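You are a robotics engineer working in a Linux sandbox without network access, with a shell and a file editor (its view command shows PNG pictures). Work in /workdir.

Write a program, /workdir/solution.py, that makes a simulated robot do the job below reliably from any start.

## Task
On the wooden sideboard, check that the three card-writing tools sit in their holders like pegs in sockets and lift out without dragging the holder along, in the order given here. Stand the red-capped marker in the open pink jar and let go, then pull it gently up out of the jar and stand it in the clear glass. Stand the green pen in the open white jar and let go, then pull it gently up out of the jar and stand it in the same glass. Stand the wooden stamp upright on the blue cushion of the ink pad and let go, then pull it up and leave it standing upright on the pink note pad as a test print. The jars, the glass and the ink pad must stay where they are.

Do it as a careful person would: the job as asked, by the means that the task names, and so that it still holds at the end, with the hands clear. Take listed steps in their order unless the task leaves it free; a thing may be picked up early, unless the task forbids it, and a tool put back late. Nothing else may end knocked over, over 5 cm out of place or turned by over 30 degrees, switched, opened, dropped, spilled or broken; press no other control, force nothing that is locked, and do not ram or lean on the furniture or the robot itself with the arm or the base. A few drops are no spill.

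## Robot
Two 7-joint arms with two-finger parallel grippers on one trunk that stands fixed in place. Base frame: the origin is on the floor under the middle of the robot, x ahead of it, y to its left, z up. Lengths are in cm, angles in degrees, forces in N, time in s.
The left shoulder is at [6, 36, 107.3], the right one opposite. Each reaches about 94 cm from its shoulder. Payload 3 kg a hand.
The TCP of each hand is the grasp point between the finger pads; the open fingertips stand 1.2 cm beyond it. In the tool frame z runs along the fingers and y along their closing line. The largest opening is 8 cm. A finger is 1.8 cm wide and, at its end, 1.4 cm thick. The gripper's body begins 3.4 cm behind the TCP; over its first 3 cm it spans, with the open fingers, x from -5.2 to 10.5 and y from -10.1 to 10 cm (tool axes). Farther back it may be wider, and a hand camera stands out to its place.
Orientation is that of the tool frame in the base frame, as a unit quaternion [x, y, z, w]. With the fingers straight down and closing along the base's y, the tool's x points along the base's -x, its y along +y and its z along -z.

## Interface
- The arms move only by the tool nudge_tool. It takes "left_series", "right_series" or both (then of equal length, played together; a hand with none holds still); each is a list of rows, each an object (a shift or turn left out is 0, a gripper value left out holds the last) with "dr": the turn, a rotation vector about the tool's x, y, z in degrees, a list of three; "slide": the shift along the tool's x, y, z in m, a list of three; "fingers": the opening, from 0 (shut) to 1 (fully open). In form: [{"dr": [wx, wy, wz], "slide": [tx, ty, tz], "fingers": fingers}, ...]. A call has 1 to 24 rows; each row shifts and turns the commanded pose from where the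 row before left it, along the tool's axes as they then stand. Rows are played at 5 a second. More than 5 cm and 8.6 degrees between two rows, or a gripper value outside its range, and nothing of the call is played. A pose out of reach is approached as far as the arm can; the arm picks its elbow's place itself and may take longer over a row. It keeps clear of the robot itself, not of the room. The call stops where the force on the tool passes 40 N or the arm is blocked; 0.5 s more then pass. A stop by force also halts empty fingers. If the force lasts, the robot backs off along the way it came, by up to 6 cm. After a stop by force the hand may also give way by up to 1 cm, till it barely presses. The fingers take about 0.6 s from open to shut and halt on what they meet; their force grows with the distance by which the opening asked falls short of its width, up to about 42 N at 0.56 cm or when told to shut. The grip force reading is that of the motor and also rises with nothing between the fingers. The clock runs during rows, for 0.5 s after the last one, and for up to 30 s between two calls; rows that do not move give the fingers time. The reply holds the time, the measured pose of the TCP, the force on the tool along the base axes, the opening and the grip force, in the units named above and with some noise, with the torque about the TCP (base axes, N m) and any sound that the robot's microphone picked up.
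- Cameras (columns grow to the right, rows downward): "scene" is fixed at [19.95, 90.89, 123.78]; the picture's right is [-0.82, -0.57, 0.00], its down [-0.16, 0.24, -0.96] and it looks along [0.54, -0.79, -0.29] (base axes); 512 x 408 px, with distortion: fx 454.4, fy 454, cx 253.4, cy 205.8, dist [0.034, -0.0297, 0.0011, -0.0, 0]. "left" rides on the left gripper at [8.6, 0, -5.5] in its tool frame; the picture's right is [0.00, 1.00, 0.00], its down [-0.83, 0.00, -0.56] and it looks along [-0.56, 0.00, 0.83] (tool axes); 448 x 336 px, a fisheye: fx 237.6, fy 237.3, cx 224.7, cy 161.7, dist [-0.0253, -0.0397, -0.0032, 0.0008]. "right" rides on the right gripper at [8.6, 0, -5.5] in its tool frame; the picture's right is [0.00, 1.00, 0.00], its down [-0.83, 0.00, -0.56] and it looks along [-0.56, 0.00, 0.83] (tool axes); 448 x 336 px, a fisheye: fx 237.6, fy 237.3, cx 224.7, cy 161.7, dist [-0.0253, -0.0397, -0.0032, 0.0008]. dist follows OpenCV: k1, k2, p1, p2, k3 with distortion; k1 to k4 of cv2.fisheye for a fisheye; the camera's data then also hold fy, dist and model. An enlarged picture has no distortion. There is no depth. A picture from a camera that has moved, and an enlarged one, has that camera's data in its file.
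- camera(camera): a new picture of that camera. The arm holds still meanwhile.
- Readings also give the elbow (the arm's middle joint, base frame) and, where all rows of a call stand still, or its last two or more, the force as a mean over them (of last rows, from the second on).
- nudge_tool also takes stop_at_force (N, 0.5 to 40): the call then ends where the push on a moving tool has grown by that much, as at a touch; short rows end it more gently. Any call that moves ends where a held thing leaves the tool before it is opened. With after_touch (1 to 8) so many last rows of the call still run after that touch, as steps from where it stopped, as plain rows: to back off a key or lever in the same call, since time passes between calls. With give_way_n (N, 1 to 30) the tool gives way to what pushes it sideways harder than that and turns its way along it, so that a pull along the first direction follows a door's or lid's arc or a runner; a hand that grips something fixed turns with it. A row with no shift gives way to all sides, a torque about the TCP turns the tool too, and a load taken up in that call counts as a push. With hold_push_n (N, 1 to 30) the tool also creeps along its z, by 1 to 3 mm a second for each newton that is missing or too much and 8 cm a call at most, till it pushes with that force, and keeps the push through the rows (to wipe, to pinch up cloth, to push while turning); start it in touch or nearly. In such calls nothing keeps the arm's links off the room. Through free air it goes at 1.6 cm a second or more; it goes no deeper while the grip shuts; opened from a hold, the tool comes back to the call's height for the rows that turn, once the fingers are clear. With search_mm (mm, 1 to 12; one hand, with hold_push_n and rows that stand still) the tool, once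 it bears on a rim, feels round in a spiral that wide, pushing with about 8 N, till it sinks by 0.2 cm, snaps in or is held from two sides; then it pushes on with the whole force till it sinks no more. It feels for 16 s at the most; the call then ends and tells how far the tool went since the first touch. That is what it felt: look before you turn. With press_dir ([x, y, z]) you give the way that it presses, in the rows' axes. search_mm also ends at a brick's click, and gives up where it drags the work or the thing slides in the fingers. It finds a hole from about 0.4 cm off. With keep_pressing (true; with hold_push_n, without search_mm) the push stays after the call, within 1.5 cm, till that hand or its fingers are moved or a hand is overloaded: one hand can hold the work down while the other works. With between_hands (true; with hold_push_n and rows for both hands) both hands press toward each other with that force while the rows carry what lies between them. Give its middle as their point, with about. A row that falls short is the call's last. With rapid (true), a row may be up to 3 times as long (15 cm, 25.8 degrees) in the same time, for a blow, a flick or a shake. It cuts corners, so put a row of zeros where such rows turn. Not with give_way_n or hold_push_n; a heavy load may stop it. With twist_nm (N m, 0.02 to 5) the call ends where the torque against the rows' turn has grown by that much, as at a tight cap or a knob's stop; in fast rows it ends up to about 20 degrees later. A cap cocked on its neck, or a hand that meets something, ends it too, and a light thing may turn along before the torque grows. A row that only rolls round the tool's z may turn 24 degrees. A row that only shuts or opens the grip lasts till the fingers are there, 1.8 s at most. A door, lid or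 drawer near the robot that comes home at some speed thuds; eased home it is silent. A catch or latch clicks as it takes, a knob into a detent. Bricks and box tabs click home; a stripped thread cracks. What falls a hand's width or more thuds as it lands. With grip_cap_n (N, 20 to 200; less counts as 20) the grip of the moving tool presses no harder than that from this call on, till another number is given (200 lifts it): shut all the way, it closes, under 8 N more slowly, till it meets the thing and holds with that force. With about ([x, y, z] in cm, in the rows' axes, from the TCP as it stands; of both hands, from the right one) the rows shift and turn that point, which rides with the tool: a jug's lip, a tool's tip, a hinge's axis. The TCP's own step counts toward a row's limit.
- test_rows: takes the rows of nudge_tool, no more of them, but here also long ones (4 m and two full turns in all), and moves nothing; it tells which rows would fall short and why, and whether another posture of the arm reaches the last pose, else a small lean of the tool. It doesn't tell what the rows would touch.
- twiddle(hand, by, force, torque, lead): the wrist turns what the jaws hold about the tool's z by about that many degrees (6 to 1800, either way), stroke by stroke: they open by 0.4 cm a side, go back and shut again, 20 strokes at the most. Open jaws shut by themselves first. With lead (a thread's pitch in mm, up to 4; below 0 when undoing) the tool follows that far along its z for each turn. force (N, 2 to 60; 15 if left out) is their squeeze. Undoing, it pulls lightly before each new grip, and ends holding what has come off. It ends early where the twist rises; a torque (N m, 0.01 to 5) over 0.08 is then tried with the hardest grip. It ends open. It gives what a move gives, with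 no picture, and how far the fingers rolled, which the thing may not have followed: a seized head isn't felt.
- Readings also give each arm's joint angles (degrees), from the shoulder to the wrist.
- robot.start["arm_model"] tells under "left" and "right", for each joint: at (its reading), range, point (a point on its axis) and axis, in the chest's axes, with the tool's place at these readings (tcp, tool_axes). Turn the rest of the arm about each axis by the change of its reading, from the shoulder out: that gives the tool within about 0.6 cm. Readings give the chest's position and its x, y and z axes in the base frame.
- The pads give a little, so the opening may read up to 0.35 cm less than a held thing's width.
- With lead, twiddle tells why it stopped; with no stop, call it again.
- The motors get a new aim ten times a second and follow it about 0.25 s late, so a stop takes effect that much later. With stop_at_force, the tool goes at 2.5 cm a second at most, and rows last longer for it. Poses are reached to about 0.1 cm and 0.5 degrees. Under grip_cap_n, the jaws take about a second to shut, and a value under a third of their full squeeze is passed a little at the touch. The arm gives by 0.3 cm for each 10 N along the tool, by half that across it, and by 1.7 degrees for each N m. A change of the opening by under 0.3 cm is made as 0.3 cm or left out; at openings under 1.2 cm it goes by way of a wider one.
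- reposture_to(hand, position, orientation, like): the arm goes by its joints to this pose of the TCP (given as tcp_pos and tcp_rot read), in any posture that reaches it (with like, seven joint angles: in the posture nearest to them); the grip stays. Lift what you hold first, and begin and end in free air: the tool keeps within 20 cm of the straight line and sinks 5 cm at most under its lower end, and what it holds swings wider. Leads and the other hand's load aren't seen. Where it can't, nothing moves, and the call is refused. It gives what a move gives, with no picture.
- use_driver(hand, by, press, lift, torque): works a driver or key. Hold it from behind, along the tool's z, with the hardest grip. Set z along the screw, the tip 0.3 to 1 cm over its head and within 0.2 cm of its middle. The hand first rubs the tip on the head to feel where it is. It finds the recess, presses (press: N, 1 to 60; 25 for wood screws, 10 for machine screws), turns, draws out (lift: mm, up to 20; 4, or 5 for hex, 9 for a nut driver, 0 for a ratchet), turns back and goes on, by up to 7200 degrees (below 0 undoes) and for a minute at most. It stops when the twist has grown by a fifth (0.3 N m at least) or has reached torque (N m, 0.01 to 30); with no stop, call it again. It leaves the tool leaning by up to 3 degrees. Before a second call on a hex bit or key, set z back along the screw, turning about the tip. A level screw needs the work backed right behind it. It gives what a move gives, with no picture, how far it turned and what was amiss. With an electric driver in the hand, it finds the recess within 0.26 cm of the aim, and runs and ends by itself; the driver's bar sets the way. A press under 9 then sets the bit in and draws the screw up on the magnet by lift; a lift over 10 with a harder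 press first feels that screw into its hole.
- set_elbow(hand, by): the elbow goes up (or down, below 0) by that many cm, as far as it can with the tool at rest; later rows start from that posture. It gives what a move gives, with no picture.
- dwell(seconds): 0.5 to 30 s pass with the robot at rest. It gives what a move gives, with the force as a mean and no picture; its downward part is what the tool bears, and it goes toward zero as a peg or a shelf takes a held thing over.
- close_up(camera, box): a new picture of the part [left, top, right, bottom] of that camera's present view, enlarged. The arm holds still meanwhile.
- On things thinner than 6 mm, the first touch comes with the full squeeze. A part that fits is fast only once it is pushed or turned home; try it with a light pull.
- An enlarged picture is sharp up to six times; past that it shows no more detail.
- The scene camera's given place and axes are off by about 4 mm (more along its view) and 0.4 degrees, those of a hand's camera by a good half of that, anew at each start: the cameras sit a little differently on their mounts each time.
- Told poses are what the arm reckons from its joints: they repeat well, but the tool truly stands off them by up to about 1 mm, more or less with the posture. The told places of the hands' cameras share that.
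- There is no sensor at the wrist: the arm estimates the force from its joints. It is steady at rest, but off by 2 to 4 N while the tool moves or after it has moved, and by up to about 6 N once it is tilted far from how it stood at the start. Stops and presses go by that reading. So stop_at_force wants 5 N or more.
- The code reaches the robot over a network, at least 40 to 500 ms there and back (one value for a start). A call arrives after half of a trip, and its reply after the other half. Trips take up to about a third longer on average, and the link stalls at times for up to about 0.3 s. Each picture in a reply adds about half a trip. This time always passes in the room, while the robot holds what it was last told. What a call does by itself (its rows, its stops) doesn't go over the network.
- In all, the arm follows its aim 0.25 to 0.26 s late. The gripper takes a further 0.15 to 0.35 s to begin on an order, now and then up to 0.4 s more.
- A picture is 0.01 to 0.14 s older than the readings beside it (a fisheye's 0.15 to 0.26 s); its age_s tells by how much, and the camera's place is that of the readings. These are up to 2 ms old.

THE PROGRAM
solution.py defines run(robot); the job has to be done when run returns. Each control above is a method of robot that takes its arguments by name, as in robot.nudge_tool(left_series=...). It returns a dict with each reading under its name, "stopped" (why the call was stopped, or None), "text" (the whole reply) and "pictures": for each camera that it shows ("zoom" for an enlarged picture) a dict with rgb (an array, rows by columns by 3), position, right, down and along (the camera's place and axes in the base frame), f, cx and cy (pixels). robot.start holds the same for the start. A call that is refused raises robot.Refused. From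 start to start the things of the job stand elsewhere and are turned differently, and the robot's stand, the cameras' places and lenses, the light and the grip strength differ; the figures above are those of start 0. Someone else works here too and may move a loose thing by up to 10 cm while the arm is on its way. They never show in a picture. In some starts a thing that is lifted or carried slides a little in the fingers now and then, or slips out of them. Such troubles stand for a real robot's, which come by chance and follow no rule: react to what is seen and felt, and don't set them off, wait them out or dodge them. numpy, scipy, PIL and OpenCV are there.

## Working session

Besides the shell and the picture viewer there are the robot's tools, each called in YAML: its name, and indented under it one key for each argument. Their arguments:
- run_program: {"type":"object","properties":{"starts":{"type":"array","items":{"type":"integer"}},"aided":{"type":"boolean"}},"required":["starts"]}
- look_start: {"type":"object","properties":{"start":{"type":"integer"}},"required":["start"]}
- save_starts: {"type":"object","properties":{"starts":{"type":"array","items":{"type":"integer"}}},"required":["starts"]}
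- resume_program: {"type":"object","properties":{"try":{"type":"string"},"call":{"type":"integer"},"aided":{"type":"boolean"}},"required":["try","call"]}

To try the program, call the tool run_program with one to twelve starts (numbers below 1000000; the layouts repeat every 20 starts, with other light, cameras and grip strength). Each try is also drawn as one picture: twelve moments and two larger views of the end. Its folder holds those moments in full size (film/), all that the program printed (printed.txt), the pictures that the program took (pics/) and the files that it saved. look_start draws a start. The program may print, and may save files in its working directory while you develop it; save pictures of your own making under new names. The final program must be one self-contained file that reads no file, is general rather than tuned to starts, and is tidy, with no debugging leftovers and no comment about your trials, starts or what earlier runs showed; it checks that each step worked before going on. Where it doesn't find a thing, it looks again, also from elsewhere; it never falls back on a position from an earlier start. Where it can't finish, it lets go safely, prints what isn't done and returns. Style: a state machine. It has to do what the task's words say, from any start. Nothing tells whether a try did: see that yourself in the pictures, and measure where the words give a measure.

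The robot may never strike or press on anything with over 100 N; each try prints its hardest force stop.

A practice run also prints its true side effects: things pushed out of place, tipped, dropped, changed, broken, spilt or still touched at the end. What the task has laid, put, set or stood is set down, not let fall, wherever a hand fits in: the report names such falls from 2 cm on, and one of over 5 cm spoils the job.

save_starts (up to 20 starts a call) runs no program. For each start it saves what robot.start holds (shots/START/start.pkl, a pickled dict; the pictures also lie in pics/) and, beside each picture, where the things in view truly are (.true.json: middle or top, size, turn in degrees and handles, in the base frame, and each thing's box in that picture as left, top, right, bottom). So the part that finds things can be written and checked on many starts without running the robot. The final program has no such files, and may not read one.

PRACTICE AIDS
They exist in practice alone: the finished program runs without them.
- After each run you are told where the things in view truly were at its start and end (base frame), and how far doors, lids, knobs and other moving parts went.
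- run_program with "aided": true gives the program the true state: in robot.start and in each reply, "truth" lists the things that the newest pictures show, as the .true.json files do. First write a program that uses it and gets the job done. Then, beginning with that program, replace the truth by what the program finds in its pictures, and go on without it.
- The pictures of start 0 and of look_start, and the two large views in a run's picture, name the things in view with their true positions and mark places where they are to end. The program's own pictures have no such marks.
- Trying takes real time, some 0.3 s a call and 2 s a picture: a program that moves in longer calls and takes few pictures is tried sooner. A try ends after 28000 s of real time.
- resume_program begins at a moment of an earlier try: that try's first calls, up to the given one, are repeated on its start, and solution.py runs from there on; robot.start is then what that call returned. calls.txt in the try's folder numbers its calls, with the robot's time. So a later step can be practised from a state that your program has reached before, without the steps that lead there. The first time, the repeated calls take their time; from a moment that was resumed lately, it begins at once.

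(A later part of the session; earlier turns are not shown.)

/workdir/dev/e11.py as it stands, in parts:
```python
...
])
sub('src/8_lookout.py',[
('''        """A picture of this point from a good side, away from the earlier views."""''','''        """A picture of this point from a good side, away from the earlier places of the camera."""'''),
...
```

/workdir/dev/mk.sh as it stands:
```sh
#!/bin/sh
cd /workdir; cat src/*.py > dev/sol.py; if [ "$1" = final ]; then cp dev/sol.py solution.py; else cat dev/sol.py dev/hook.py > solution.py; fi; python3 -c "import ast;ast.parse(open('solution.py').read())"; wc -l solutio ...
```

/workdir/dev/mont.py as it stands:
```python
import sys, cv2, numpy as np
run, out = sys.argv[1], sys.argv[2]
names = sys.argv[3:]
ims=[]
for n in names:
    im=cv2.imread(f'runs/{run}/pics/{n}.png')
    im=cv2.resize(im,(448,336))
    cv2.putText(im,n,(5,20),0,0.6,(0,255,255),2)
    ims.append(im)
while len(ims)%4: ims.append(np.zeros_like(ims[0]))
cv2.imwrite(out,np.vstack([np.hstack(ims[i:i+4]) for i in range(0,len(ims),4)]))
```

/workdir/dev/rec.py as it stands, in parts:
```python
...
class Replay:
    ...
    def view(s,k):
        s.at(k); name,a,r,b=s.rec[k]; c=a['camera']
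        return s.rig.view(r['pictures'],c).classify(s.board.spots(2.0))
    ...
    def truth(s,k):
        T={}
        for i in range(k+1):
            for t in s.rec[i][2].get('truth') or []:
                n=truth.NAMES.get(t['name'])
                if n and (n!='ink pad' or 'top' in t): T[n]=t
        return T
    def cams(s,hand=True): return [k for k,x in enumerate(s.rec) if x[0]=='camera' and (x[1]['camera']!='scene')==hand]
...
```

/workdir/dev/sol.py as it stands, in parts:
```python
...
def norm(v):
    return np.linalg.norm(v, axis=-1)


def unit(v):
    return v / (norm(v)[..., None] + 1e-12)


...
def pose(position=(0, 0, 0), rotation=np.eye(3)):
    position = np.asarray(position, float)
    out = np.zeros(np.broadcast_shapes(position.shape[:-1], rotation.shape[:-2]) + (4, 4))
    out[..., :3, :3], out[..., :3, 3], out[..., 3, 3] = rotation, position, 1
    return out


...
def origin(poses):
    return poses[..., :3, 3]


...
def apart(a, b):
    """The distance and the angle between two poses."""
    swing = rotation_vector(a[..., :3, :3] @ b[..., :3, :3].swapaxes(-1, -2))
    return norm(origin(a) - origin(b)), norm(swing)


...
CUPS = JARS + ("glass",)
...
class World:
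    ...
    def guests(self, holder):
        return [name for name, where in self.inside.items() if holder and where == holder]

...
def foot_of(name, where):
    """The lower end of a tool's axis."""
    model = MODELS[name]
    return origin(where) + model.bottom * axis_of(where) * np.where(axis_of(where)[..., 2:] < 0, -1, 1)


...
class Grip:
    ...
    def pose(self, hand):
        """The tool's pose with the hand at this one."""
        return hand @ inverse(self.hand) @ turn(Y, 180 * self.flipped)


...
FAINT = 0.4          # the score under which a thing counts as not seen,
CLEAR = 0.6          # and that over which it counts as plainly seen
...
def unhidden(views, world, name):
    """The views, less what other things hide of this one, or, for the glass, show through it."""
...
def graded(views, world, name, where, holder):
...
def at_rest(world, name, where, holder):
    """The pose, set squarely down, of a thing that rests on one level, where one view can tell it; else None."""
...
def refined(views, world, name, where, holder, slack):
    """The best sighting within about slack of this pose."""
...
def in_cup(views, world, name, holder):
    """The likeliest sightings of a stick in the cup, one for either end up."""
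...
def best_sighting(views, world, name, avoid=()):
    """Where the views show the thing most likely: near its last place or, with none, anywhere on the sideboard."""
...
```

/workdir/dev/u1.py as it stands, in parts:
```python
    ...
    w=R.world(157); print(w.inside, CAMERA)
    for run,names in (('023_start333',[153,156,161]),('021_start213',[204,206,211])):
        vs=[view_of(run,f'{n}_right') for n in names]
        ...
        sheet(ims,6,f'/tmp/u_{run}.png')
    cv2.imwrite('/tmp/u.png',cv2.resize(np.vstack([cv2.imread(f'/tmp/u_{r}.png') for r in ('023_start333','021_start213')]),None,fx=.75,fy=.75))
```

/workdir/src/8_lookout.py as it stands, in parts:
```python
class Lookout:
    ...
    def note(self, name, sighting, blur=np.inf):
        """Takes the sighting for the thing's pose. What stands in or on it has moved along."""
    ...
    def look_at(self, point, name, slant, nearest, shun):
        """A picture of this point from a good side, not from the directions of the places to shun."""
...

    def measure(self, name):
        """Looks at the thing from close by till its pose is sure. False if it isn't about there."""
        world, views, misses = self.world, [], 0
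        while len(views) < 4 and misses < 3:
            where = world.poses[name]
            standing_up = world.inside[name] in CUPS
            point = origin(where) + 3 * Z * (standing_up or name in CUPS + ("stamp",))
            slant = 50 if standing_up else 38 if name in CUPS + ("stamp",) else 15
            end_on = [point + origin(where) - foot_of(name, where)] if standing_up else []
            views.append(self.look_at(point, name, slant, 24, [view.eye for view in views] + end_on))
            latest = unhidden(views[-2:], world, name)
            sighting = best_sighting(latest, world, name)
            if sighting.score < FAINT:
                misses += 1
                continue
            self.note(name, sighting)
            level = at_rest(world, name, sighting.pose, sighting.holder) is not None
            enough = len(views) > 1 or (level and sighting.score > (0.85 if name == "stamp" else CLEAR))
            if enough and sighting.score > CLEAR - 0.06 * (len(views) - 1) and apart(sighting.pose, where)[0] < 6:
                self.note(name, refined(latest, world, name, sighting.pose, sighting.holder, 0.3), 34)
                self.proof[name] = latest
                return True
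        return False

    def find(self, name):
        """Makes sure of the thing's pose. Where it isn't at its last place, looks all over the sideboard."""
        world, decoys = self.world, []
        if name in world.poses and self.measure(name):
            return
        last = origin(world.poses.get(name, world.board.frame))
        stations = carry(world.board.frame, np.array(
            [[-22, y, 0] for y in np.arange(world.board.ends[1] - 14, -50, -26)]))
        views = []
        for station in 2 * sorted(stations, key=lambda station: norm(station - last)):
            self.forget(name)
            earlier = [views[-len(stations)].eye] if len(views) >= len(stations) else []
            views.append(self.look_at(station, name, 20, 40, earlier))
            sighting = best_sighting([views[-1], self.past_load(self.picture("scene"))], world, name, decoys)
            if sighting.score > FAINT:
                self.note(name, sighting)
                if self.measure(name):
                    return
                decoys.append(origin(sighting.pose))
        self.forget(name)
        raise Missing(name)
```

```bash
cd /workdir && python3 - <<'E'
p='src/8_lookout.py'
s=open(p).read()
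old=s[s.index('    def measure(self, name):'):s.index('    def find(self, name):')]
new='''    def measure(self, name):
        """Looks at the thing from close by till its pose is sure. False if it isn't about there.

        One view tells the pose of a thing that rests on one level; others need two that each show them. Of two sticks
        in a cup, one can hide the other wholly, so there each view is judged by itself.
        """
        world, views, misses = self.world, [], 0
        while len(views) < 4 and misses < 3:
            where, holder = world.poses[name], world.inside[name]
            standing_up, crowded = holder in CUPS, len(world.guests(holder)) > 1
            point = origin(where) + 3 * Z * (standing_up or name in CUPS + ("stamp",))
            slant = 50 if standing_up else 38 if name in CUPS + ("stamp",) else 15
            end_on = [point + origin(where) - foot_of(name, where)] if standing_up else []
            views.append(self.look_at(point, name, slant, 24, [view.eye for view in views] + end_on))
            latest = unhidden(views[-1:] if crowded else views[-3:] if standing_up else views[-2:], world, name)
            sighting = best_sighting(latest, world, name)
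            if sighting.score < FAINT:
                misses += 1
                continue
            self.note(name, sighting)
            level = at_rest(world, name, sighting.pose, sighting.holder) is not None
            plain = (level or crowded) and sighting.score > (0.85 if name == "stamp" else CLEAR)
            showing = sum(graded([view], world, name, sighting.pose, sighting.holder).score > FAINT for view in latest)
            enough = plain or showing > 1 or len(views) > 2
            if enough and sighting.score > CLEAR - 0.06 * (len(views) - 1) and apart(sighting.pose, where)[0] < 6:
                self.note(name, refined(latest, world, name, sighting.pose, sighting.holder, 0.3), 34)
                self.proof[name] = latest
                return True
        return False

'''
open(p,'w').write(s.replace(old,new))
E
export OMP_NUM_THREADS=1; cat > dev/u3.py <<'E'
from rec import *
import re,os,sys
runs=sorted(r for r in os.listdir('/workdir/runs') if os.path.exists(f'/workdir/runs/{r}/rec.pkl') and r[:3]>='016')[int(sys.argv[1])::2]
for run in runs:
    R=Replay(run); out=[]; true=[]; mk=[]
    for k in R.cams():
        b=R.rec[k][3]
        if not b or b['load'] or b['inside'].get('marker')!='glass' or 'glass' not in b['poses']: continue
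        p=R.rec[k][2]['pictures'][R.rec[k][1]['camera']]; d=origin(b['poses']['glass'])+8*Z-np.array(p['position'])
        if norm(d)>36 or unit(d)@np.array(p['along'])<0.9: continue
        w=R.world(k); v=R.view(k); t=R.truth(k).get('pen')
        if t is None: continue
        inside=norm((np.array(t['centre'])-origin(w.poses['glass']))[:2])<4
        if not inside: w.poses['pen']=w.poses['glass']@pose(7*Z); w.inside['pen']='glass'
        if 'pen' not in w.poses: continue
        s=max([x.score for x in in_cup(unhidden([v],w,'pen'),w,'pen','glass')]+[0])
        (true if inside else out).append(round(float(s),2))
        if inside: mk.append(round(float(max([x.score for x in in_cup(unhidden([v],w,'marker'),w,'marker','glass')]+[0])),2))
    print(run,'absent',out,'present',true,'marker',mk,flush=True)
E
cd dev; (python3 u3.py 0 > /tmp/u3a.txt 2>&1 &) ; timeout 560 python3 u3.py 1 > /tmp/u3b.txt 2>&1; sleep 10; cat /tmp/u3a.txt /tmp/u3b.txt | sort
```

```text
016_start72 absent [0.25, 0.25, 0.25] present [0.79, 1.08, 1.15, 0.85, 1.19, 1.13, 0.79] marker [0.86, 0.54, 0.91, 1.05, 1.07, 1.16, 1.07]
016_start73 absent [0.25, 0.25, 0.25, 0.24] present [0.25, 0.25, 0.74, 0.24, 0.24, 0.25, 0.5, 0.25] marker [0.8, 0.97, 0.97, 0.99, 0.94, 0.97, 1.02, 0.97]
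016_start74 absent [0.25, 0.25, 0.25] present [0.71, 1.17, 0.0, 1.1, 0.57, 0.6, 1.09] marker [1.01, 0.78, 0.49, 0.84, 1.05, 1.06, 0.83]
016_start75 absent [0.25, 0.25, 0.25, 0.22] present [0.53, 0.25, 0.95, 0.28, 0.19, 0.25, 0.64, 1.08] marker [0.7, 0.98, 1.0, 0.97, 1.07, 1.07, 0.67, 0.93]
016_start76 absent [0.25, 0.25, 0.4, 0.32] present [1.09, 1.18, 1.17, 1.04, 0.84, 0.95, 0.89, 1.13] marker [1.08, 1.19, 0.89, 1.03, 0.84, 0.62, 0.83, 0.96]
016_start77 absent [0.25, 0.25, 0.25] present [1.13, 1.07, 1.13, 0.96, 1.15, 1.06] marker [0.7, 1.08, 1.04, 1.15, 1.16, 0.91]
016_start78 absent [0.25, 0.25, 0.25] present [0.84, 1.12, 1.13, 0.89, 0.86, 1.14] marker [1.13, 0.91, 0.83, 1.04, 1.06, 0.83]
016_start79 absent [0.25, 0.25, 0.25] present [1.14, 1.07, 1.17, 1.08, 1.1, 1.17] marker [0.35, 0.79, 0.96, 0.79, 0.82, 0.92]
016_start80 absent [0.33, 0.25, 0.23, 0.26] present [1.02, 1.15, 1.09, 1.18, 1.17, 1.17] marker [1.0, 0.95, 0.94, 0.91, 1.04, 1.0]
016_start81 absent [0.25, 0.23, 0.25, 0.0] present [1.16, 1.08, 1.16, 1.05, 1.13, 1.16] marker [0.87, 1.08, 0.69, 1.09, 1.1, 0.55]
016_start85 absent [0.25, 0.25, 0.25] present [1.19, 0.43, 0.3, 1.19, 1.19, 0.36] marker [1.22, 1.11, 1.12, 1.21, 1.22, 1.16]
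016_start86 absent [0.25, 0.28, 0.25, 0.25, 0.7] present [1.02, 1.19, 0.56, 1.18, 1.2, 0.64] marker [0.85, 1.1, 1.15, 0.95, 1.23, 1.18]
017_start73 absent [0.25, 0.25, 0.25] present [1.16, 0.66, 1.14, 0.48, 1.06, 0.66] marker [0.84, 0.98, 0.96, 0.87, 0.84, 0.93]
017_start76 absent [0.25, 0.22, 0.25] present [1.12, 0.71, 1.14, 1.0, 1.15, 1.13] marker [1.02, 0.89, 1.08, 0.98, 0.84, 1.16]
017_start80 absent [0.25, 0.24, 0.25] present [1.05, 1.15, 1.14, 0.93, 1.15, 1.04] marker [0.95, 1.07, 1.07, 0.94, 1.04, 0.91]
017_start82 absent [0.25, 0.26, 0.25, 0.25, 0.22] present [1.19, 1.12, 1.18, 1.23, 1.17, 1.11] marker [0.65, 1.02, 1.1, 0.55, 0.93, 0.55]
017_start83 absent [0.25, 0.25, 0.25, 0.25] present [1.19, 1.16, 1.19, 1.07, 1.12, 1.16] marker [1.16, 0.96, 1.1, 1.06, 1.2, 0.97]
017_start84 absent [0.25, 0.28, 0.25] present [1.05, 0.97, 1.08, 1.13, 1.11, 1.14] marker [0.32, 1.1, 0.61, 1.17, 0.93, 0.75]
017_start87 absent [0.25, 0.2, 0.25] present [1.12, 0.56, 1.14, 0.57, 1.07, 1.16] marker [0.96, 0.93, 1.07, 0.93, 1.04, 0.95]
017_start88 absent [0.25, 0.25, 0.25, 0.25] present [1.17, 1.14, 1.13, 1.19, 0.77, 1.21, 1.16] marker [0.82, 1.01, 1.12, 1.12, 1.14, 1.09, 1.01]
017_start89 absent [0.25, 0.25, 0.25] present [1.15, 1.06, 0.66, 0.92, 0.75, 1.12, 0.79] marker [1.0, 0.94, 1.01, 1.19, 0.99, 1.09, 1.17]
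017_start90 absent [0.25, 0.25, 0.25, 0.25] present [1.06, 0.75, 0.84, 1.07, 1.11, 0.76] marker [0.9, 0.96, 1.02, 0.83, 0.86, 1.01]
017_start91 absent [0.25, 0.19, 0.23] present [0.87, 0.81, 1.06, 0.25, 1.04, 1.03] marker [0.85, 0.77, 0.95, 0.78, 0.89, 0.89]
017_start93 absent [0.25, 0.25, 0.25] present [1.03, 0.76, 0.82, 1.02, 1.07, 0.86] marker [0.97, 1.03, 1.05, 0.93, 0.87, 1.05]
019_start100 absent [0.25, 0.25, 0.25] present [0.9, 1.17, 1.06, 1.13, 0.83, 1.12] marker [0.98, 0.93, 0.99, 0.96, 0.91, 0.96]
019_start101 absent [0.25, 0.25, 0.21] present [0.58, 0.99, 0.94, 0.4, 0.84, 0.85] marker [0.57, 0.45, 0.43, 0.85, 0.44, 0.45]
019_start103 absent [0.25, 0.23, 0.25, 0.25] present [1.1, 1.13, 0.93, 1.08, 1.16, 0.73] marker [0.98, 1.04, 1.14, 0.97, 1.04, 1.04]
019_start105 absent [0.3, 0.25, 0.25] present [0.85, 1.18, 0.97, 0.62, 1.04, 1.16] marker [1.0, 1.04, 1.09, 1.08, 0.98, 1.01]
020_start110 absent [0.25, 0.25, 0.25] present [1.18, 1.14, 1.09, 0.47, 1.09, 0.91] marker [0.25, 1.07, 0.91, 0.86, 1.11, 1.0]
020_start111 absent [0.25, 0.27, 0.25] present [1.08, 0.82, 1.07, 0.37, 1.13, 1.07] marker [0.92, 0.57, 0.94, 0.7, 0.94, 0.95]
020_start112 absent [0.25, 0.25, 0.25, 0.26, 0.25] present [0.88, 1.14, 1.05, 0.86, 1.11, 1.15] marker [1.01, 0.94, 1.04, 1.22, 0.93, 0.93]
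020_start113 absent [0.25, 0.24, 0.24] present [0.72, 0.49, 0.35, 1.05, 1.05, 0.34] marker [0.96, 0.88, 0.92, 0.99, 0.94, 0.88]
020_start114 absent [0.26, 0.25, 0.25] present [1.12, 1.19, 1.19, 1.17, 1.13, 1.17] marker [0.25, 1.15, 1.01, 0.89, 0.88, 1.15]
020_start115 absent [0.27, 0.25, 0.25] present [1.17, 1.18, 1.08, 0.5, 1.13, 0.25] marker [1.06, 1.08, 1.17, 0.97, 1.08, 0.86]
020_start116 absent [0.25, 0.25, 0.25] present [1.09, 1.13, 0.72, 1.13, 1.14, 1.14] marker [0.47, 1.0, 1.09, 1.07, 1.15, 0.62]
020_start117 absent [0.25, 0.25, 0.41] present [1.03, 1.13, 1.16, 1.11, 1.11, 0.91] marker [0.98, 0.97, 1.03, 0.78, 0.8, 1.01]
020_start118 absent [0.25, 0.21, 0.24] present [1.08, 1.13, 1.19, 0.44, 1.13, 0.59] marker [0.93, 0.78, 0.78, 0.89, 0.81, 0.96]
020_start119 absent [0.24, 0.25, 0.25] present [1.1, 1.17, 1.06, 1.03, 1.04, 1.05] marker [0.5, 1.04, 1.05, 0.99, 1.02, 1.17]
020_start121 absent [0.25, 0.25, 0.25] present [1.13, 1.06, 1.03, 1.08, 1.06, 1.11] marker [0.71, 1.02, 1.11, 0.56, 1.02, 0.68]
020_start123 absent [0.25, 0.25, 0.25, 0.39] present [1.15, 1.15, 1.12, 1.14, 1.17, 1.14] marker [1.0, 1.04, 1.16, 0.96, 1.1, 1.07]
024_start213 absent [0.25, 0.25, 0.24] present [0.67, 0.31, 0.92, 0.46, 0.76, 0.3, 0.93] marker [0.95, 1.1, 0.88, 1.08, 0.88, 1.08, 0.86]
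024_start333 absent [0.24, 0.23, 0.25] present [1.0, 1.01, 1.08, 1.04, 1.12, 0.99] marker [0.79, 0.69, 0.95, 0.79, 0.69, 0.8]
```

```bash
cd /workdir && dev/mk.sh final && python3 dev/lint.py | grep -v 'unused def'; awk 'length>120' solution.py; grep -c "hook\|pickle" solution.py; md5sum solution.py
```

```text
1890 solution.py
0
3a0032772c0f34526bafe8db606f13d4  solution.py
```

run_program:
  starts: [410,411,412,413,414,415,416,417,418,419]

```text
start 410: the program ran to its end; ended at 428 s after 213 calls; force stops 0; side effects: none; picture: runs/025_start410/film.png
truly, at the start (base frame, cm): marker pen middle [31.5, 50.5, 82.9], turned -37.0 degrees; empty salts jar middle [38.6, 55.7, 85.4], turned -36.0 degrees; water glass middle [34.6, 92.1, 86.6], turned 83.0 degrees; pen middle [21.8, 82.2, 82.5], turned 141.0 degrees; empty lotion jar middle [42.4, 80.2, 85.4], turned 139.0 degrees; rubber stamp middle [49.3, 46.0, 85.8], turned -155.0 degrees; ink pad top [61.4, 48.2, 83.4], turned -50.0 degrees; sticky notes middle [39.7, 41.2, 82.5], turned 42.0 degrees; ink pad middle [64.2, 50.5, 82.8], turned -50.0 degrees
truly, at the end (base frame, cm): marker pen middle [33.3, 91.4, 89.2], turned 175.0 degrees; empty salts jar middle [38.6, 55.7, 85.4], turned -36.0 degrees; water glass middle [34.6, 92.1, 86.6], turned 83.0 degrees; pen middle [35.9, 91.2, 89.0], turned 99.0 degrees; empty lotion jar middle [42.4, 80.2, 85.4], turned 139.0 degrees; rubber stamp middle [40.0, 41.0, 86.8], turned 125.0 degrees; ink pad top [61.3, 48.4, 83.4], turned -51.0 degrees; sticky notes middle [39.7, 41.2, 82.5], turned 42.0 degrees; ink pad middle [64.1, 50.6, 82.8], turned -51.0 degrees
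truly, parts that move: top left sideboard drawer slides from 0 (shut) to 328 (open) mm: 0 at the start, 0 to 0 on the way, 0 at the end; middle left sideboard drawer slides from 0 (shut) to 328 (open) mm: 0 at the start, 0 to 0 on the way, 0 at the end
The marker stands in the pink jar.
The marker lifted out, and the pink jar stayed in its place.
The marker stands in the glass.
grasp: the fingers closed to 0.0 cm, which isn't the pen
The pen stands in the white jar.
The pen lifted out, and the white jar stayed in its place.
The pen stands in the glass.
The stamp stands on the ink pad.
The stamp lifted out, and the ink pad stayed in its place.
The stamp stands on the note pad.

start 411: the program ran to its end; ended at 444 s after 217 calls; force stops 0; side effects: none; picture: runs/025_start411/film.png
truly, at the start (base frame, cm): marker pen middle [56.3, 35.0, 82.9], turned 109.0 degrees; empty salts jar middle [82.9, 40.7, 85.4], turned -28.0 degrees; water glass middle [92.6, 21.1, 86.6], turned 47.0 degrees; pen middle [75.5, 47.0, 82.5], turned 178.0 degrees; empty lotion jar middle [62.7, 48.0, 85.4], turned 132.0 degrees; rubber stamp middle [58.0, -9.4, 85.8], turned 42.0 degrees; ink pad top [76.1, 4.3, 83.4], turned -19.0 degrees; sticky notes middle [62.4, 16.8, 82.5], turned -40.0 degrees; ink pad middle [77.3, 7.7, 82.8], turned -19.0 degrees
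truly, at the end (base frame, cm): marker pen middle [91.4, 21.5, 89.3], turned -34.0 degrees; empty salts jar middle [83.0, 40.9, 85.4], turned -27.0 degrees; water glass middle [92.6, 21.1, 86.6], turned 47.0 degrees; pen middle [94.2, 19.6, 89.2], turned -96.0 degrees; empty lotion jar middle [62.7, 48.1, 85.4], turned 132.0 degrees; rubber stamp middle [62.8, 17.1, 86.8], turned -41.0 degrees; ink pad top [76.2, 4.4, 83.4], turned -20.0 degrees; sticky notes middle [62.4, 16.8, 82.5], turned -40.0 degrees; ink pad middle [77.5, 7.8, 82.8], turned -20.0 degrees
truly, parts that move: top left sideboard drawer slides from 0 (shut) to 328 (open) mm: 0 at the start, 0 to 0 on the way, 0 at the end; middle left sideboard drawer slides from 0 (shut) to 328 (open) mm: 0 at the start, 0 to 0 on the way, 0 at the end; sideboard door turns from 0 (shut) to 108 (open) degrees: 0 at the start, 0 to 0 on the way, 0 at the end
The marker stands in the pink jar.
The marker lifted out, and the pink jar stayed in its place.
The marker stands in the glass.
The pen stands in the white jar.
The pen lifted out, and the white jar stayed in its place.
The pen stands in the glass.
carry: the left arm was stopped on its way (stopped (left hand): the held thing left the tool; the commanded pose is now the measured one)
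The stamp stands on the ink pad.
The stamp lifted out, and the ink pad stayed in its place.
The stamp stands on the note pad.

start 412: the program ran to its end; ended at 419 s after 216 calls; force stops 0; side effects: none; picture: runs/025_start412/film.png
truly, at the start (base frame, cm): marker pen middle [69.2, 36.6, 82.9], turned 51.0 degrees; empty salts jar middle [77.8, 18.1, 85.4], turned 75.0 degrees; water glass middle [87.0, 45.7, 86.6], turned -66.0 degrees; pen middle [59.0, 45.0, 82.5], turned 119.0 degrees; empty lotion jar middle [71.3, 50.4, 85.4], turned 164.0 degrees; rubber stamp middle [65.5, 5.1, 85.8], turned -8.0 degrees; ink pad top [83.0, 0.7, 83.4], turned 113.0 degrees; sticky notes middle [62.4, -10.8, 82.5], turned 10.0 degrees; ink pad middle [79.7, -0.7, 82.8], turned 113.0 degrees; narrow bubble mailer middle [75.4, -27.0, 82.3]
truly, at the end (base frame, cm): marker pen middle [87.7, 46.7, 89.1], turned 62.0 degrees; empty salts jar middle [77.7, 18.1, 85.4], turned 76.0 degrees; water glass middle [87.0, 45.7, 86.6], turned -66.0 degrees; pen middle [86.3, 46.9, 89.9], turned -171.0 degrees; empty lotion jar middle [71.3, 50.1, 85.4], turned 166.0 degrees; rubber stamp middle [62.2, -10.9, 86.8], turned 3.0 degrees; ink pad top [83.0, 0.7, 83.4], turned 113.0 degrees; sticky notes middle [62.4, -10.8, 82.5], turned 10.0 degrees; ink pad middle [79.7, -0.7, 82.8], turned 113.0 degrees
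truly, parts that move: top left sideboard drawer slides from 0 (shut) to 328 (open) mm: 0 at the start, 0 to 0 on the way, 0 at the end; middle left sideboard drawer slides from 0 (shut) to 328 (open) mm: 0 at the start, 0 to 0 on the way, 0 at the end
grasp: the hand met something on its way to the marker
The marker stands in the pink jar.
The marker lifted out, and the pink jar stayed in its place.
The marker stands in the glass.
The pen stands in the white jar.
The pen lifted out, and the white jar stayed in its place.
The pen stands in the glass.
The stamp stands on the ink pad.
lift: the left hand ended 1.9 cm and 0 degrees short (stopped in row 16 (left hand): the held thing left the tool; the commanded pose is now the measured one)
The stamp lifted out, and the ink pad stayed in its place.
The stamp stands on the note pad.

start 413: the program ran to its end; ended at 512 s after 233 calls; force stops 0; side effects: none; picture: runs/025_start413/film.png
truly, at the start (base frame, cm): marker pen middle [59.7, -27.1, 82.9], turned 43.0 degrees; empty salts jar middle [71.1, -41.8, 85.4], turned 127.0 degrees; water glass middle [97.4, -41.5, 86.6], turned 49.0 degrees; pen middle [75.9, -30.4, 82.5], turned 142.0 degrees; empty lotion jar middle [86.9, -30.7, 85.4], turned -76.0 degrees; rubber stamp middle [51.8, -69.0, 85.8], turned 30.0 degrees; ink pad top [66.6, -60.1, 83.4], turned 137.0 degrees; sticky notes middle [46.9, -48.6, 82.5], turned -27.0 degrees; ink pad middle [64.1, -62.7, 82.8], turned 137.0 degrees
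truly, at the end (base frame, cm): marker pen middle [96.2, -41.5, 89.1], turned 177.0 degrees; empty salts jar middle [70.8, -41.7, 85.4], turned 127.0 degrees; water glass middle [97.4, -41.5, 86.6], turned 49.0 degrees; pen middle [96.0, -43.0, 89.1], turned -180.0 degrees; empty lotion jar middle [87.0, -30.8, 85.4], turned -76.0 degrees; rubber stamp middle [46.5, -48.4, 86.8], turned 154.0 degrees; ink pad top [66.6, -60.1, 83.4], turned 137.0 degrees; sticky notes middle [46.9, -48.6, 82.5], turned -27.0 degrees; ink pad middle [64.1, -62.8, 82.8], turned 137.0 degrees; cream jar middle [33.6, 77.4, 78.5], turned -30.0 degrees
truly, parts that move: top left sideboard drawer slides from 0 (shut) to 328 (open) mm: 0 at the start, 0 to 0 on the way, 0 at the end; middle left sideboard drawer slides from 0 (shut) to 328 (open) mm: 0 at the start, 0 to 0 on the way, 0 at the end
The marker stands in the pink jar.
The marker lifted out, and the pink jar stayed in its place.
The marker stands in the glass.
The pen stands in the white jar.
The pen lifted out, and the white jar stayed in its place.
check: the pen is nowhere to be seen
The stamp stands on the ink pad.
The stamp lifted out, and the ink pad stayed in its place.
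The stamp stands on the note pad.
Not done: the pen into or onto the glass.

start 414: the program ran to its end; ended at 450 s after 200 calls; force stops 0; side effects: none; picture: runs/025_start414/film.png
truly, at the start (base frame, cm): marker pen middle [55.4, 18.8, 82.9], turned 78.0 degrees; empty salts jar middle [71.3, 20.7, 85.4], turned 109.0 degrees; water glass middle [82.5, 18.4, 86.6], turned 161.0 degrees; pen middle [60.4, 46.5, 82.5], turned -78.0 degrees; empty lotion jar middle [90.7, 41.7, 85.4], turned -32.0 degrees; rubber stamp middle [66.4, 9.8, 85.8], turned 26.0 degrees; ink pad top [80.7, -8.0, 83.4], turned -19.0 degrees; sticky notes middle [63.9, -9.0, 82.5], turned 105.0 degrees; ink pad middle [81.9, -4.6, 82.8], turned -19.0 degrees; narrow bubble mailer middle [75.4, -27.0, 82.3]
truly, at the end (base frame, cm): marker pen middle [83.8, 18.4, 89.2], turned 19.0 degrees; empty salts jar middle [71.4, 20.7, 85.4], turned 109.0 degrees; water glass middle [82.5, 18.4, 86.6], turned 161.0 degrees; pen middle [80.9, 18.1, 89.0], turned 56.0 degrees; empty lotion jar middle [90.7, 41.7, 85.4], turned -32.0 degrees; rubber stamp middle [63.6, -8.7, 86.8], turned -74.0 degrees; ink pad top [80.8, -8.0, 83.4], turned -19.0 degrees; sticky notes middle [63.9, -9.0, 82.5], turned 105.0 degrees; ink pad middle [81.9, -4.6, 82.8], turned -19.0 degrees
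truly, parts that move: top left sideboard drawer slides from 0 (shut) to 328 (open) mm: 0 at the start, 0 to 0 on the way, 0 at the end
The marker stands in the pink jar.
The marker lifted out, and the pink jar stayed in its place.
The marker stands in the glass.
The pen stands in the white jar.
The pen lifted out, and the white jar stayed in its place.
The pen stands in the glass.
The stamp stands on the ink pad.
The stamp lifted out, and the ink pad stayed in its place.
The stamp stands on the note pad.

start 415: the program ran to its end; ended at 410 s after 215 calls; force stops 0; side effects: none; picture: runs/025_start415/film.png
truly, at the start (base frame, cm): marker pen middle [56.2, 28.9, 82.9], turned 84.0 degrees; empty salts jar middle [77.9, 35.1, 85.4], turned 55.0 degrees; water glass middle [89.2, 49.6, 86.6], turned 156.0 degrees; pen middle [75.5, 51.7, 82.5], turned -49.0 degrees; empty lotion jar middle [88.5, 30.0, 85.4], turned 152.0 degrees; rubber stamp middle [55.5, -22.5, 85.8], turned 46.0 degrees; ink pad top [86.2, 15.5, 83.4], turned 163.0 degrees; sticky notes middle [57.2, 13.8, 82.5], turned -129.0 degrees; ink pad middle [85.1, 12.0, 82.8], turned 163.0 degrees
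truly, at the end (base frame, cm): marker pen middle [88.5, 50.5, 89.2], turned 147.0 degrees; empty salts jar middle [78.0, 34.9, 85.4], turned 54.0 degrees; water glass middle [89.2, 49.6, 86.6], turned 156.0 degrees; pen middle [87.4, 49.1, 89.1], turned -36.0 degrees; empty lotion jar middle [88.5, 30.1, 85.4], turned 152.0 degrees; rubber stamp middle [57.4, 13.8, 86.8], turned 52.0 degrees; ink pad top [86.2, 15.5, 83.4], turned 163.0 degrees; sticky notes middle [57.2, 13.8, 82.5], turned -129.0 degrees; ink pad middle [85.1, 12.0, 82.8], turned 163.0 degrees
truly, parts that move: top left sideboard drawer slides from 0 (shut) to 328 (open) mm: 0 at the start, 0 to 0 on the way, 0 at the end; middle left sideboard drawer slides from 0 (shut) to 328 (open) mm: 0 at the start, 0 to 0 on the way, 0 at the end; top middle sideboard drawer slides from 0 (shut) to 328 (open) mm: 0 at the start, 0 to 0 on the way, 0 at the end
The marker stands in the pink jar.
The marker lifted out, and the pink jar stayed in its place.
The marker stands in the glass.
The pen stands in the white jar.
The pen lifted out, and the white jar stayed in its place.
The pen stands in the glass.
The stamp stands on the ink pad.
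The stamp lifted out, and the ink pad stayed in its place.
The stamp stands on the note pad.

start 416: the program ran to its end; ended at 434 s after 219 calls; force stops 0; side effects: none; picture: runs/025_start416/film.png
truly, at the start (base frame, cm): marker pen middle [85.6, 18.9, 82.9], turned -16.0 degrees; empty salts jar middle [76.1, 36.6, 85.4], turned 4.0 degrees; water glass middle [70.5, 25.6, 86.6], turned 26.0 degrees; pen middle [57.5, 44.9, 82.5], turned 99.0 degrees; empty lotion jar middle [71.2, 46.7, 85.4], turned -29.0 degrees; rubber stamp middle [58.6, 7.0, 85.8], turned 73.0 degrees; ink pad top [78.6, -10.8, 83.4], turned 88.0 degrees; sticky notes middle [66.8, 9.2, 82.5], turned -6.0 degrees; ink pad middle [75.0, -10.6, 82.8], turned 88.0 degrees
truly, at the end (base frame, cm): marker pen middle [70.4, 24.5, 89.2], turned 90.0 degrees; empty salts jar middle [76.1, 36.6, 85.4], turned 4.0 degrees; water glass middle [70.5, 25.6, 86.6], turned 26.0 degrees; pen middle [69.6, 25.0, 89.9], turned 147.0 degrees; empty lotion jar middle [71.1, 46.5, 85.4], turned -29.0 degrees; rubber stamp middle [66.3, 9.2, 86.8], turned -7.0 degrees; ink pad top [78.6, -10.8, 83.4], turned 87.0 degrees; sticky notes middle [66.8, 9.2, 82.5], turned -6.0 degrees; ink pad middle [75.0, -10.6, 82.8], turned 87.0 degrees
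truly, parts that move: top left sideboard drawer slides from 0 (shut) to 328 (open) mm: 0 at the start, 0 to 0 on the way, 0 at the end; top middle sideboard drawer slides from 0 (shut) to 328 (open) mm: 0 at the start, 0 to 0 on the way, 0 at the end
grasp: the fingers closed to 1.0 cm, which isn't the marker
The marker stands in the pink jar.
The marker lifted out, and the pink jar stayed in its place.
The marker stands in the glass.
The pen stands in the white jar.
The pen lifted out, and the white jar stayed in its place.
The pen stands in the glass.
The stamp stands on the ink pad.
The stamp lifted out, and the ink pad stayed in its place.
The stamp stands on the note pad.

start 417: the program ran to its end; ended at 436 s after 222 calls; force stops 0; side effects: none; picture: runs/025_start417/film.png
truly, at the start (base frame, cm): marker pen middle [60.6, -8.8, 82.9], turned 99.0 degrees; empty salts jar middle [69.4, 7.9, 85.4], turned 165.0 degrees; water glass middle [82.4, 15.3, 86.6], turned -132.0 degrees; pen middle [78.2, 45.3, 82.5], turned -78.0 degrees; empty lotion jar middle [89.5, 32.0, 85.4], turned 44.0 degrees; rubber stamp middle [69.5, -6.4, 85.8], turned 29.0 degrees; ink pad top [85.3, -3.0, 83.4], turned -52.0 degrees; sticky notes middle [57.6, 7.3, 82.5], turned -44.0 degrees; ink pad middle [88.2, -0.8, 82.8], turned -52.0 degrees; narrow bubble mailer middle [75.4, -27.0, 82.3]
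truly, at the end (base frame, cm): marker pen middle [83.5, 15.7, 89.1], turned 28.0 degrees; empty salts jar middle [69.4, 7.9, 85.4], turned 165.0 degrees; water glass middle [82.4, 15.3, 86.6], turned -132.0 degrees; pen middle [81.1, 14.0, 89.1], turned -6.0 degrees; empty lotion jar middle [89.6, 32.1, 85.4], turned 44.0 degrees; rubber stamp middle [57.4, 7.6, 86.8], turned 136.0 degrees; ink pad top [85.3, -3.0, 83.4], turned -52.0 degrees; sticky notes middle [57.5, 7.3, 82.5], turned -44.0 degrees; ink pad middle [88.2, -0.8, 82.8], turned -52.0 degrees
truly, parts that move: top left sideboard drawer slides from 0 (shut) to 328 (open) mm: 0 at the start, 0 to 0 on the way, 0 at the end; sideboard door turns from 0 (shut) to 108 (open) degrees: 0 at the start, 0 to 0 on the way, 0 at the end
The marker stands in the pink jar.
The marker lifted out, and the pink jar stayed in its place.
The marker stands in the glass.
The pen stands in the white jar.
The pen lifted out, and the white jar stayed in its place.
The pen stands in the glass.
The stamp stands on the ink pad.
The stamp lifted out, and the ink pad stayed in its place.
set_down: the stamp slipped out
The stamp lifted out, and the note pad stayed in its place.
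The stamp stands on the note pad.

start 418: the program ran to its end; ended at 505 s after 239 calls; force stops 0; side effects: none; picture: runs/025_start418/film.png
truly, at the start (base frame, cm): marker pen middle [69.4, 11.0, 82.9], turned -170.0 degrees; empty salts jar middle [90.9, 24.0, 85.4], turned 108.0 degrees; water glass middle [91.2, 42.6, 86.6], turned -50.0 degrees; pen middle [71.2, 37.4, 82.5], turned -103.0 degrees; empty lotion jar middle [81.7, 16.9, 85.4], turned 78.0 degrees; rubber stamp middle [57.5, -17.5, 85.8], turned -46.0 degrees; ink pad top [81.7, -5.2, 83.4], turned -13.0 degrees; sticky notes middle [56.7, 13.3, 82.5], turned 96.0 degrees; ink pad middle [82.5, -1.7, 82.8], turned -13.0 degrees
truly, at the end (base frame, cm): marker pen middle [89.9, 42.8, 89.1], turned 151.0 degrees; empty salts jar middle [91.0, 23.9, 85.4], turned 108.0 degrees; water glass middle [91.2, 42.6, 86.6], turned -50.0 degrees; pen middle [92.8, 41.5, 89.0], turned 95.0 degrees; empty lotion jar middle [81.9, 17.0, 85.4], turned 79.0 degrees; rubber stamp middle [56.9, 13.4, 86.8], turned 7.0 degrees; ink pad top [81.7, -5.2, 83.4], turned -13.0 degrees; sticky notes middle [56.7, 13.3, 82.5], turned 96.0 degrees; ink pad middle [82.5, -1.7, 82.8], turned -13.0 degrees
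truly, parts that move: top left sideboard drawer slides from 0 (shut) to 328 (open) mm: 0 at the start, 0 to 0 on the way, 0 at the end; sideboard door turns from 0 (shut) to 108 (open) degrees: 0 at the start, 0 to 0 on the way, 0 at the end; middle left sideboard drawer slides from 0 (shut) to 328 (open) mm: 0 at the start, 0 to 0 on the way, 0 at the end; top middle sideboard drawer slides from 0 (shut) to 328 (open) mm: 0 at the start, 0 to 0 on the way, 0 at the end
The marker stands in the pink jar.
lift: the left hand ended 5.3 cm and 0 degrees short (stopped in row 14 (left hand): the held thing left the tool; the commanded pose is now the measured one)
The marker lifted out, and the pink jar stayed in its place.
The marker stands in the glass.
The pen stands in the white jar.
The pen lifted out, and the white jar stayed in its place.
The pen stands in the glass.
The stamp stands on the ink pad.
The stamp lifted out, and the ink pad stayed in its place.
The stamp stands on the note pad.

start 419: the program ran to its end; ended at 430 s after 201 calls; force stops 0; side effects: none; picture: runs/025_start419/film.png
truly, at the start (base frame, cm): marker pen middle [67.8, 9.6, 82.9], turned -97.0 degrees; empty salts jar middle [80.3, 11.9, 85.4], turned -51.0 degrees; water glass middle [86.1, 30.7, 86.6], turned 139.0 degrees; pen middle [67.4, 22.5, 82.5], turned -38.0 degrees; empty lotion jar middle [66.6, 34.4, 85.4], turned 56.0 degrees; rubber stamp middle [58.5, 6.6, 85.8], turned 101.0 degrees; ink pad top [76.0, -6.0, 83.4], turned -119.0 degrees; sticky notes middle [59.7, -3.7, 82.5], turned -18.0 degrees; ink pad middle [79.2, -7.7, 82.8], turned -119.0 degrees; narrow bubble mailer middle [75.4, -27.0, 82.3]
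truly, at the end (base frame, cm): marker pen middle [86.6, 29.7, 89.2], turned -61.0 degrees; empty salts jar middle [80.0, 11.8, 85.4], turned -51.0 degrees; water glass middle [86.1, 30.7, 86.6], turned 139.0 degrees; pen middle [84.9, 32.3, 89.2], turned 76.0 degrees; empty lotion jar middle [66.5, 34.4, 85.4], turned 56.0 degrees; rubber stamp middle [59.4, -3.5, 86.8], turned 76.0 degrees; ink pad top [76.0, -6.0, 83.4], turned -118.0 degrees; sticky notes middle [59.7, -3.7, 82.5], turned -18.0 degrees; ink pad middle [79.1, -7.7, 82.8], turned -118.0 degrees
truly, parts that move: top left sideboard drawer slides from 0 (shut) to 328 (open) mm: 0 at the start, 0 to 0 on the way, 0 at the end; sideboard door turns from 0 (shut) to 108 (open) degrees: 0 at the start, 0 to 0 on the way, 0 at the end
The marker stands in the pink jar.
The marker lifted out, and the pink jar stayed in its place.
The marker stands in the glass.
The pen stands in the white jar.
The pen lifted out, and the white jar stayed in its place.
The pen stands in the glass.
The stamp stands on the ink pad.
The stamp lifted out, and the ink pad stayed in its place.
The stamp stands on the note pad.
```

```bash
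cd /workdir && ls runs/025_start413/pics/*.png | xargs -n1 basename | tr '\n' ' ' | cut -c500-1300; echo; ls runs/025_start412/pics/*.png | xargs -n1 basename | head -16 | tr '\n' ' '; echo;  ls runs/025_start417/pics/*.png | xargs -n1 basename | tail -28 | tr '\n' ' '
```

```text
png 124_right.png 128_right.png 132_right.png 136_right.png 143_right.png 144_scene.png 148_right.png 149_scene.png 153_right.png 154_scene.png 159_right.png 164_right.png 168_right.png 170_right.png 171_scene.png 173_right.png 174_scene.png 176_right.png 177_scene.png 179_right.png 180_scene.png 183_right.png 184_scene.png 186_right.png 187_scene.png 190_right.png 191_scene.png 193_right.png 194_scene.png 196_right.png 198_right.png 201_right.png 207_right.png 208_scene.png 212_right.png 213_scene.png 217_right.png 218_scene.png 225_right.png 227_right.png 231_right.png 236_right.png 237_scene.png 240_right.png 241_scene.png 245_right.png 246_scene.png 251_right.png 255_right.png 258_right.png 

000_left.png 000_right.png 000_scene.png 007_left.png 009_left.png 012_left.png 014_left.png 018_left.png 025_left.png 028_left.png 032_left.png 036_left.png 043_left.png 044_scene.png 049_left.png 050_scene.png 
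165_right.png 171_right.png 172_scene.png 176_right.png 177_scene.png 181_right.png 182_scene.png 187_right.png 189_right.png 192_right.png 198_right.png 199_scene.png 203_right.png 204_scene.png 208_right.png 209_scene.png 213_right.png 215_right.png 220_right.png 225_right.png 226_scene.png 231_right.png 232_scene.png 236_right.png 237_scene.png 242_right.png 244_right.png 246_right.png xargs: basename: terminated by signal 13
```

```bash
cd /workdir && export OMP_NUM_THREADS=1 && sed -i "s/(('023_start333',\[153,156,161\]),('021_start213',\[204,206,211\]))/(('025_start413',[159,164,168]),('021_start213',[204,206,211]))/; s/for r in ('023_start333','021_start213')/for r in ('025_start413','021_start213')/" dev/u1.py && (cd dev && python3 u1.py | grep -v mask) && python3 - <<'E'
import subprocess,cv2,numpy as np
subprocess.run('python3 dev/mont.py 025_start412 /tmp/a.png 014_left 018_left 028_left 032_left; python3 dev/mont.py 025_start417 /tmp/b.png 198_right 203_right 208_right 213_right',shell=True)
cv2.imwrite('/tmp/m1.png',np.vstack([cv2.imread('/tmp/a.png'),cv2.imread('/tmp/b.png')]))
E
```

```text
{'pink jar': None, 'white jar': None, 'glass': None, 'ink pad': None, 'note pad': None, 'stamp': None, 'marker': 'glass', 'pen': 'glass'} [[ 0.82708057  0.         -0.56208338  8.6       ]
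 [ 0.          1.          0.          0.        ]
 [ 0.56208338  0.          0.82708057 -5.5       ]
 [ 0.          0.          0.          1.        ]]
marker glass 0.87 [ 96.2 -41.   89.2]
025_start413 unh 0.24 1.0 [ 97.  -42.3  89.9] [-0.29  0.2   0.94]
025_start413 unh 0.28 1.0 [ 96.  -43.4  89.1] [-0.5  -0.16  0.85]
025_start413 unh 0.31 1.0 [ 96.  -43.   89.1] [-0.54 -0.08  0.84]
marker glass 0.94 [ 96.3 -41.1  89. ]
021_start213 unh 0.29 1.0 [ 96.5 -42.8  89.3] [ 0.51  0.14 -0.85]
021_start213 unh 0.26 1.0 [ 97.4 -41.2  89.9] [-0.22  0.25  0.94]
021_start213 unh 0.54 1.0 [ 95.9 -42.9  89.1] [-0.53 -0.09  0.85]
```

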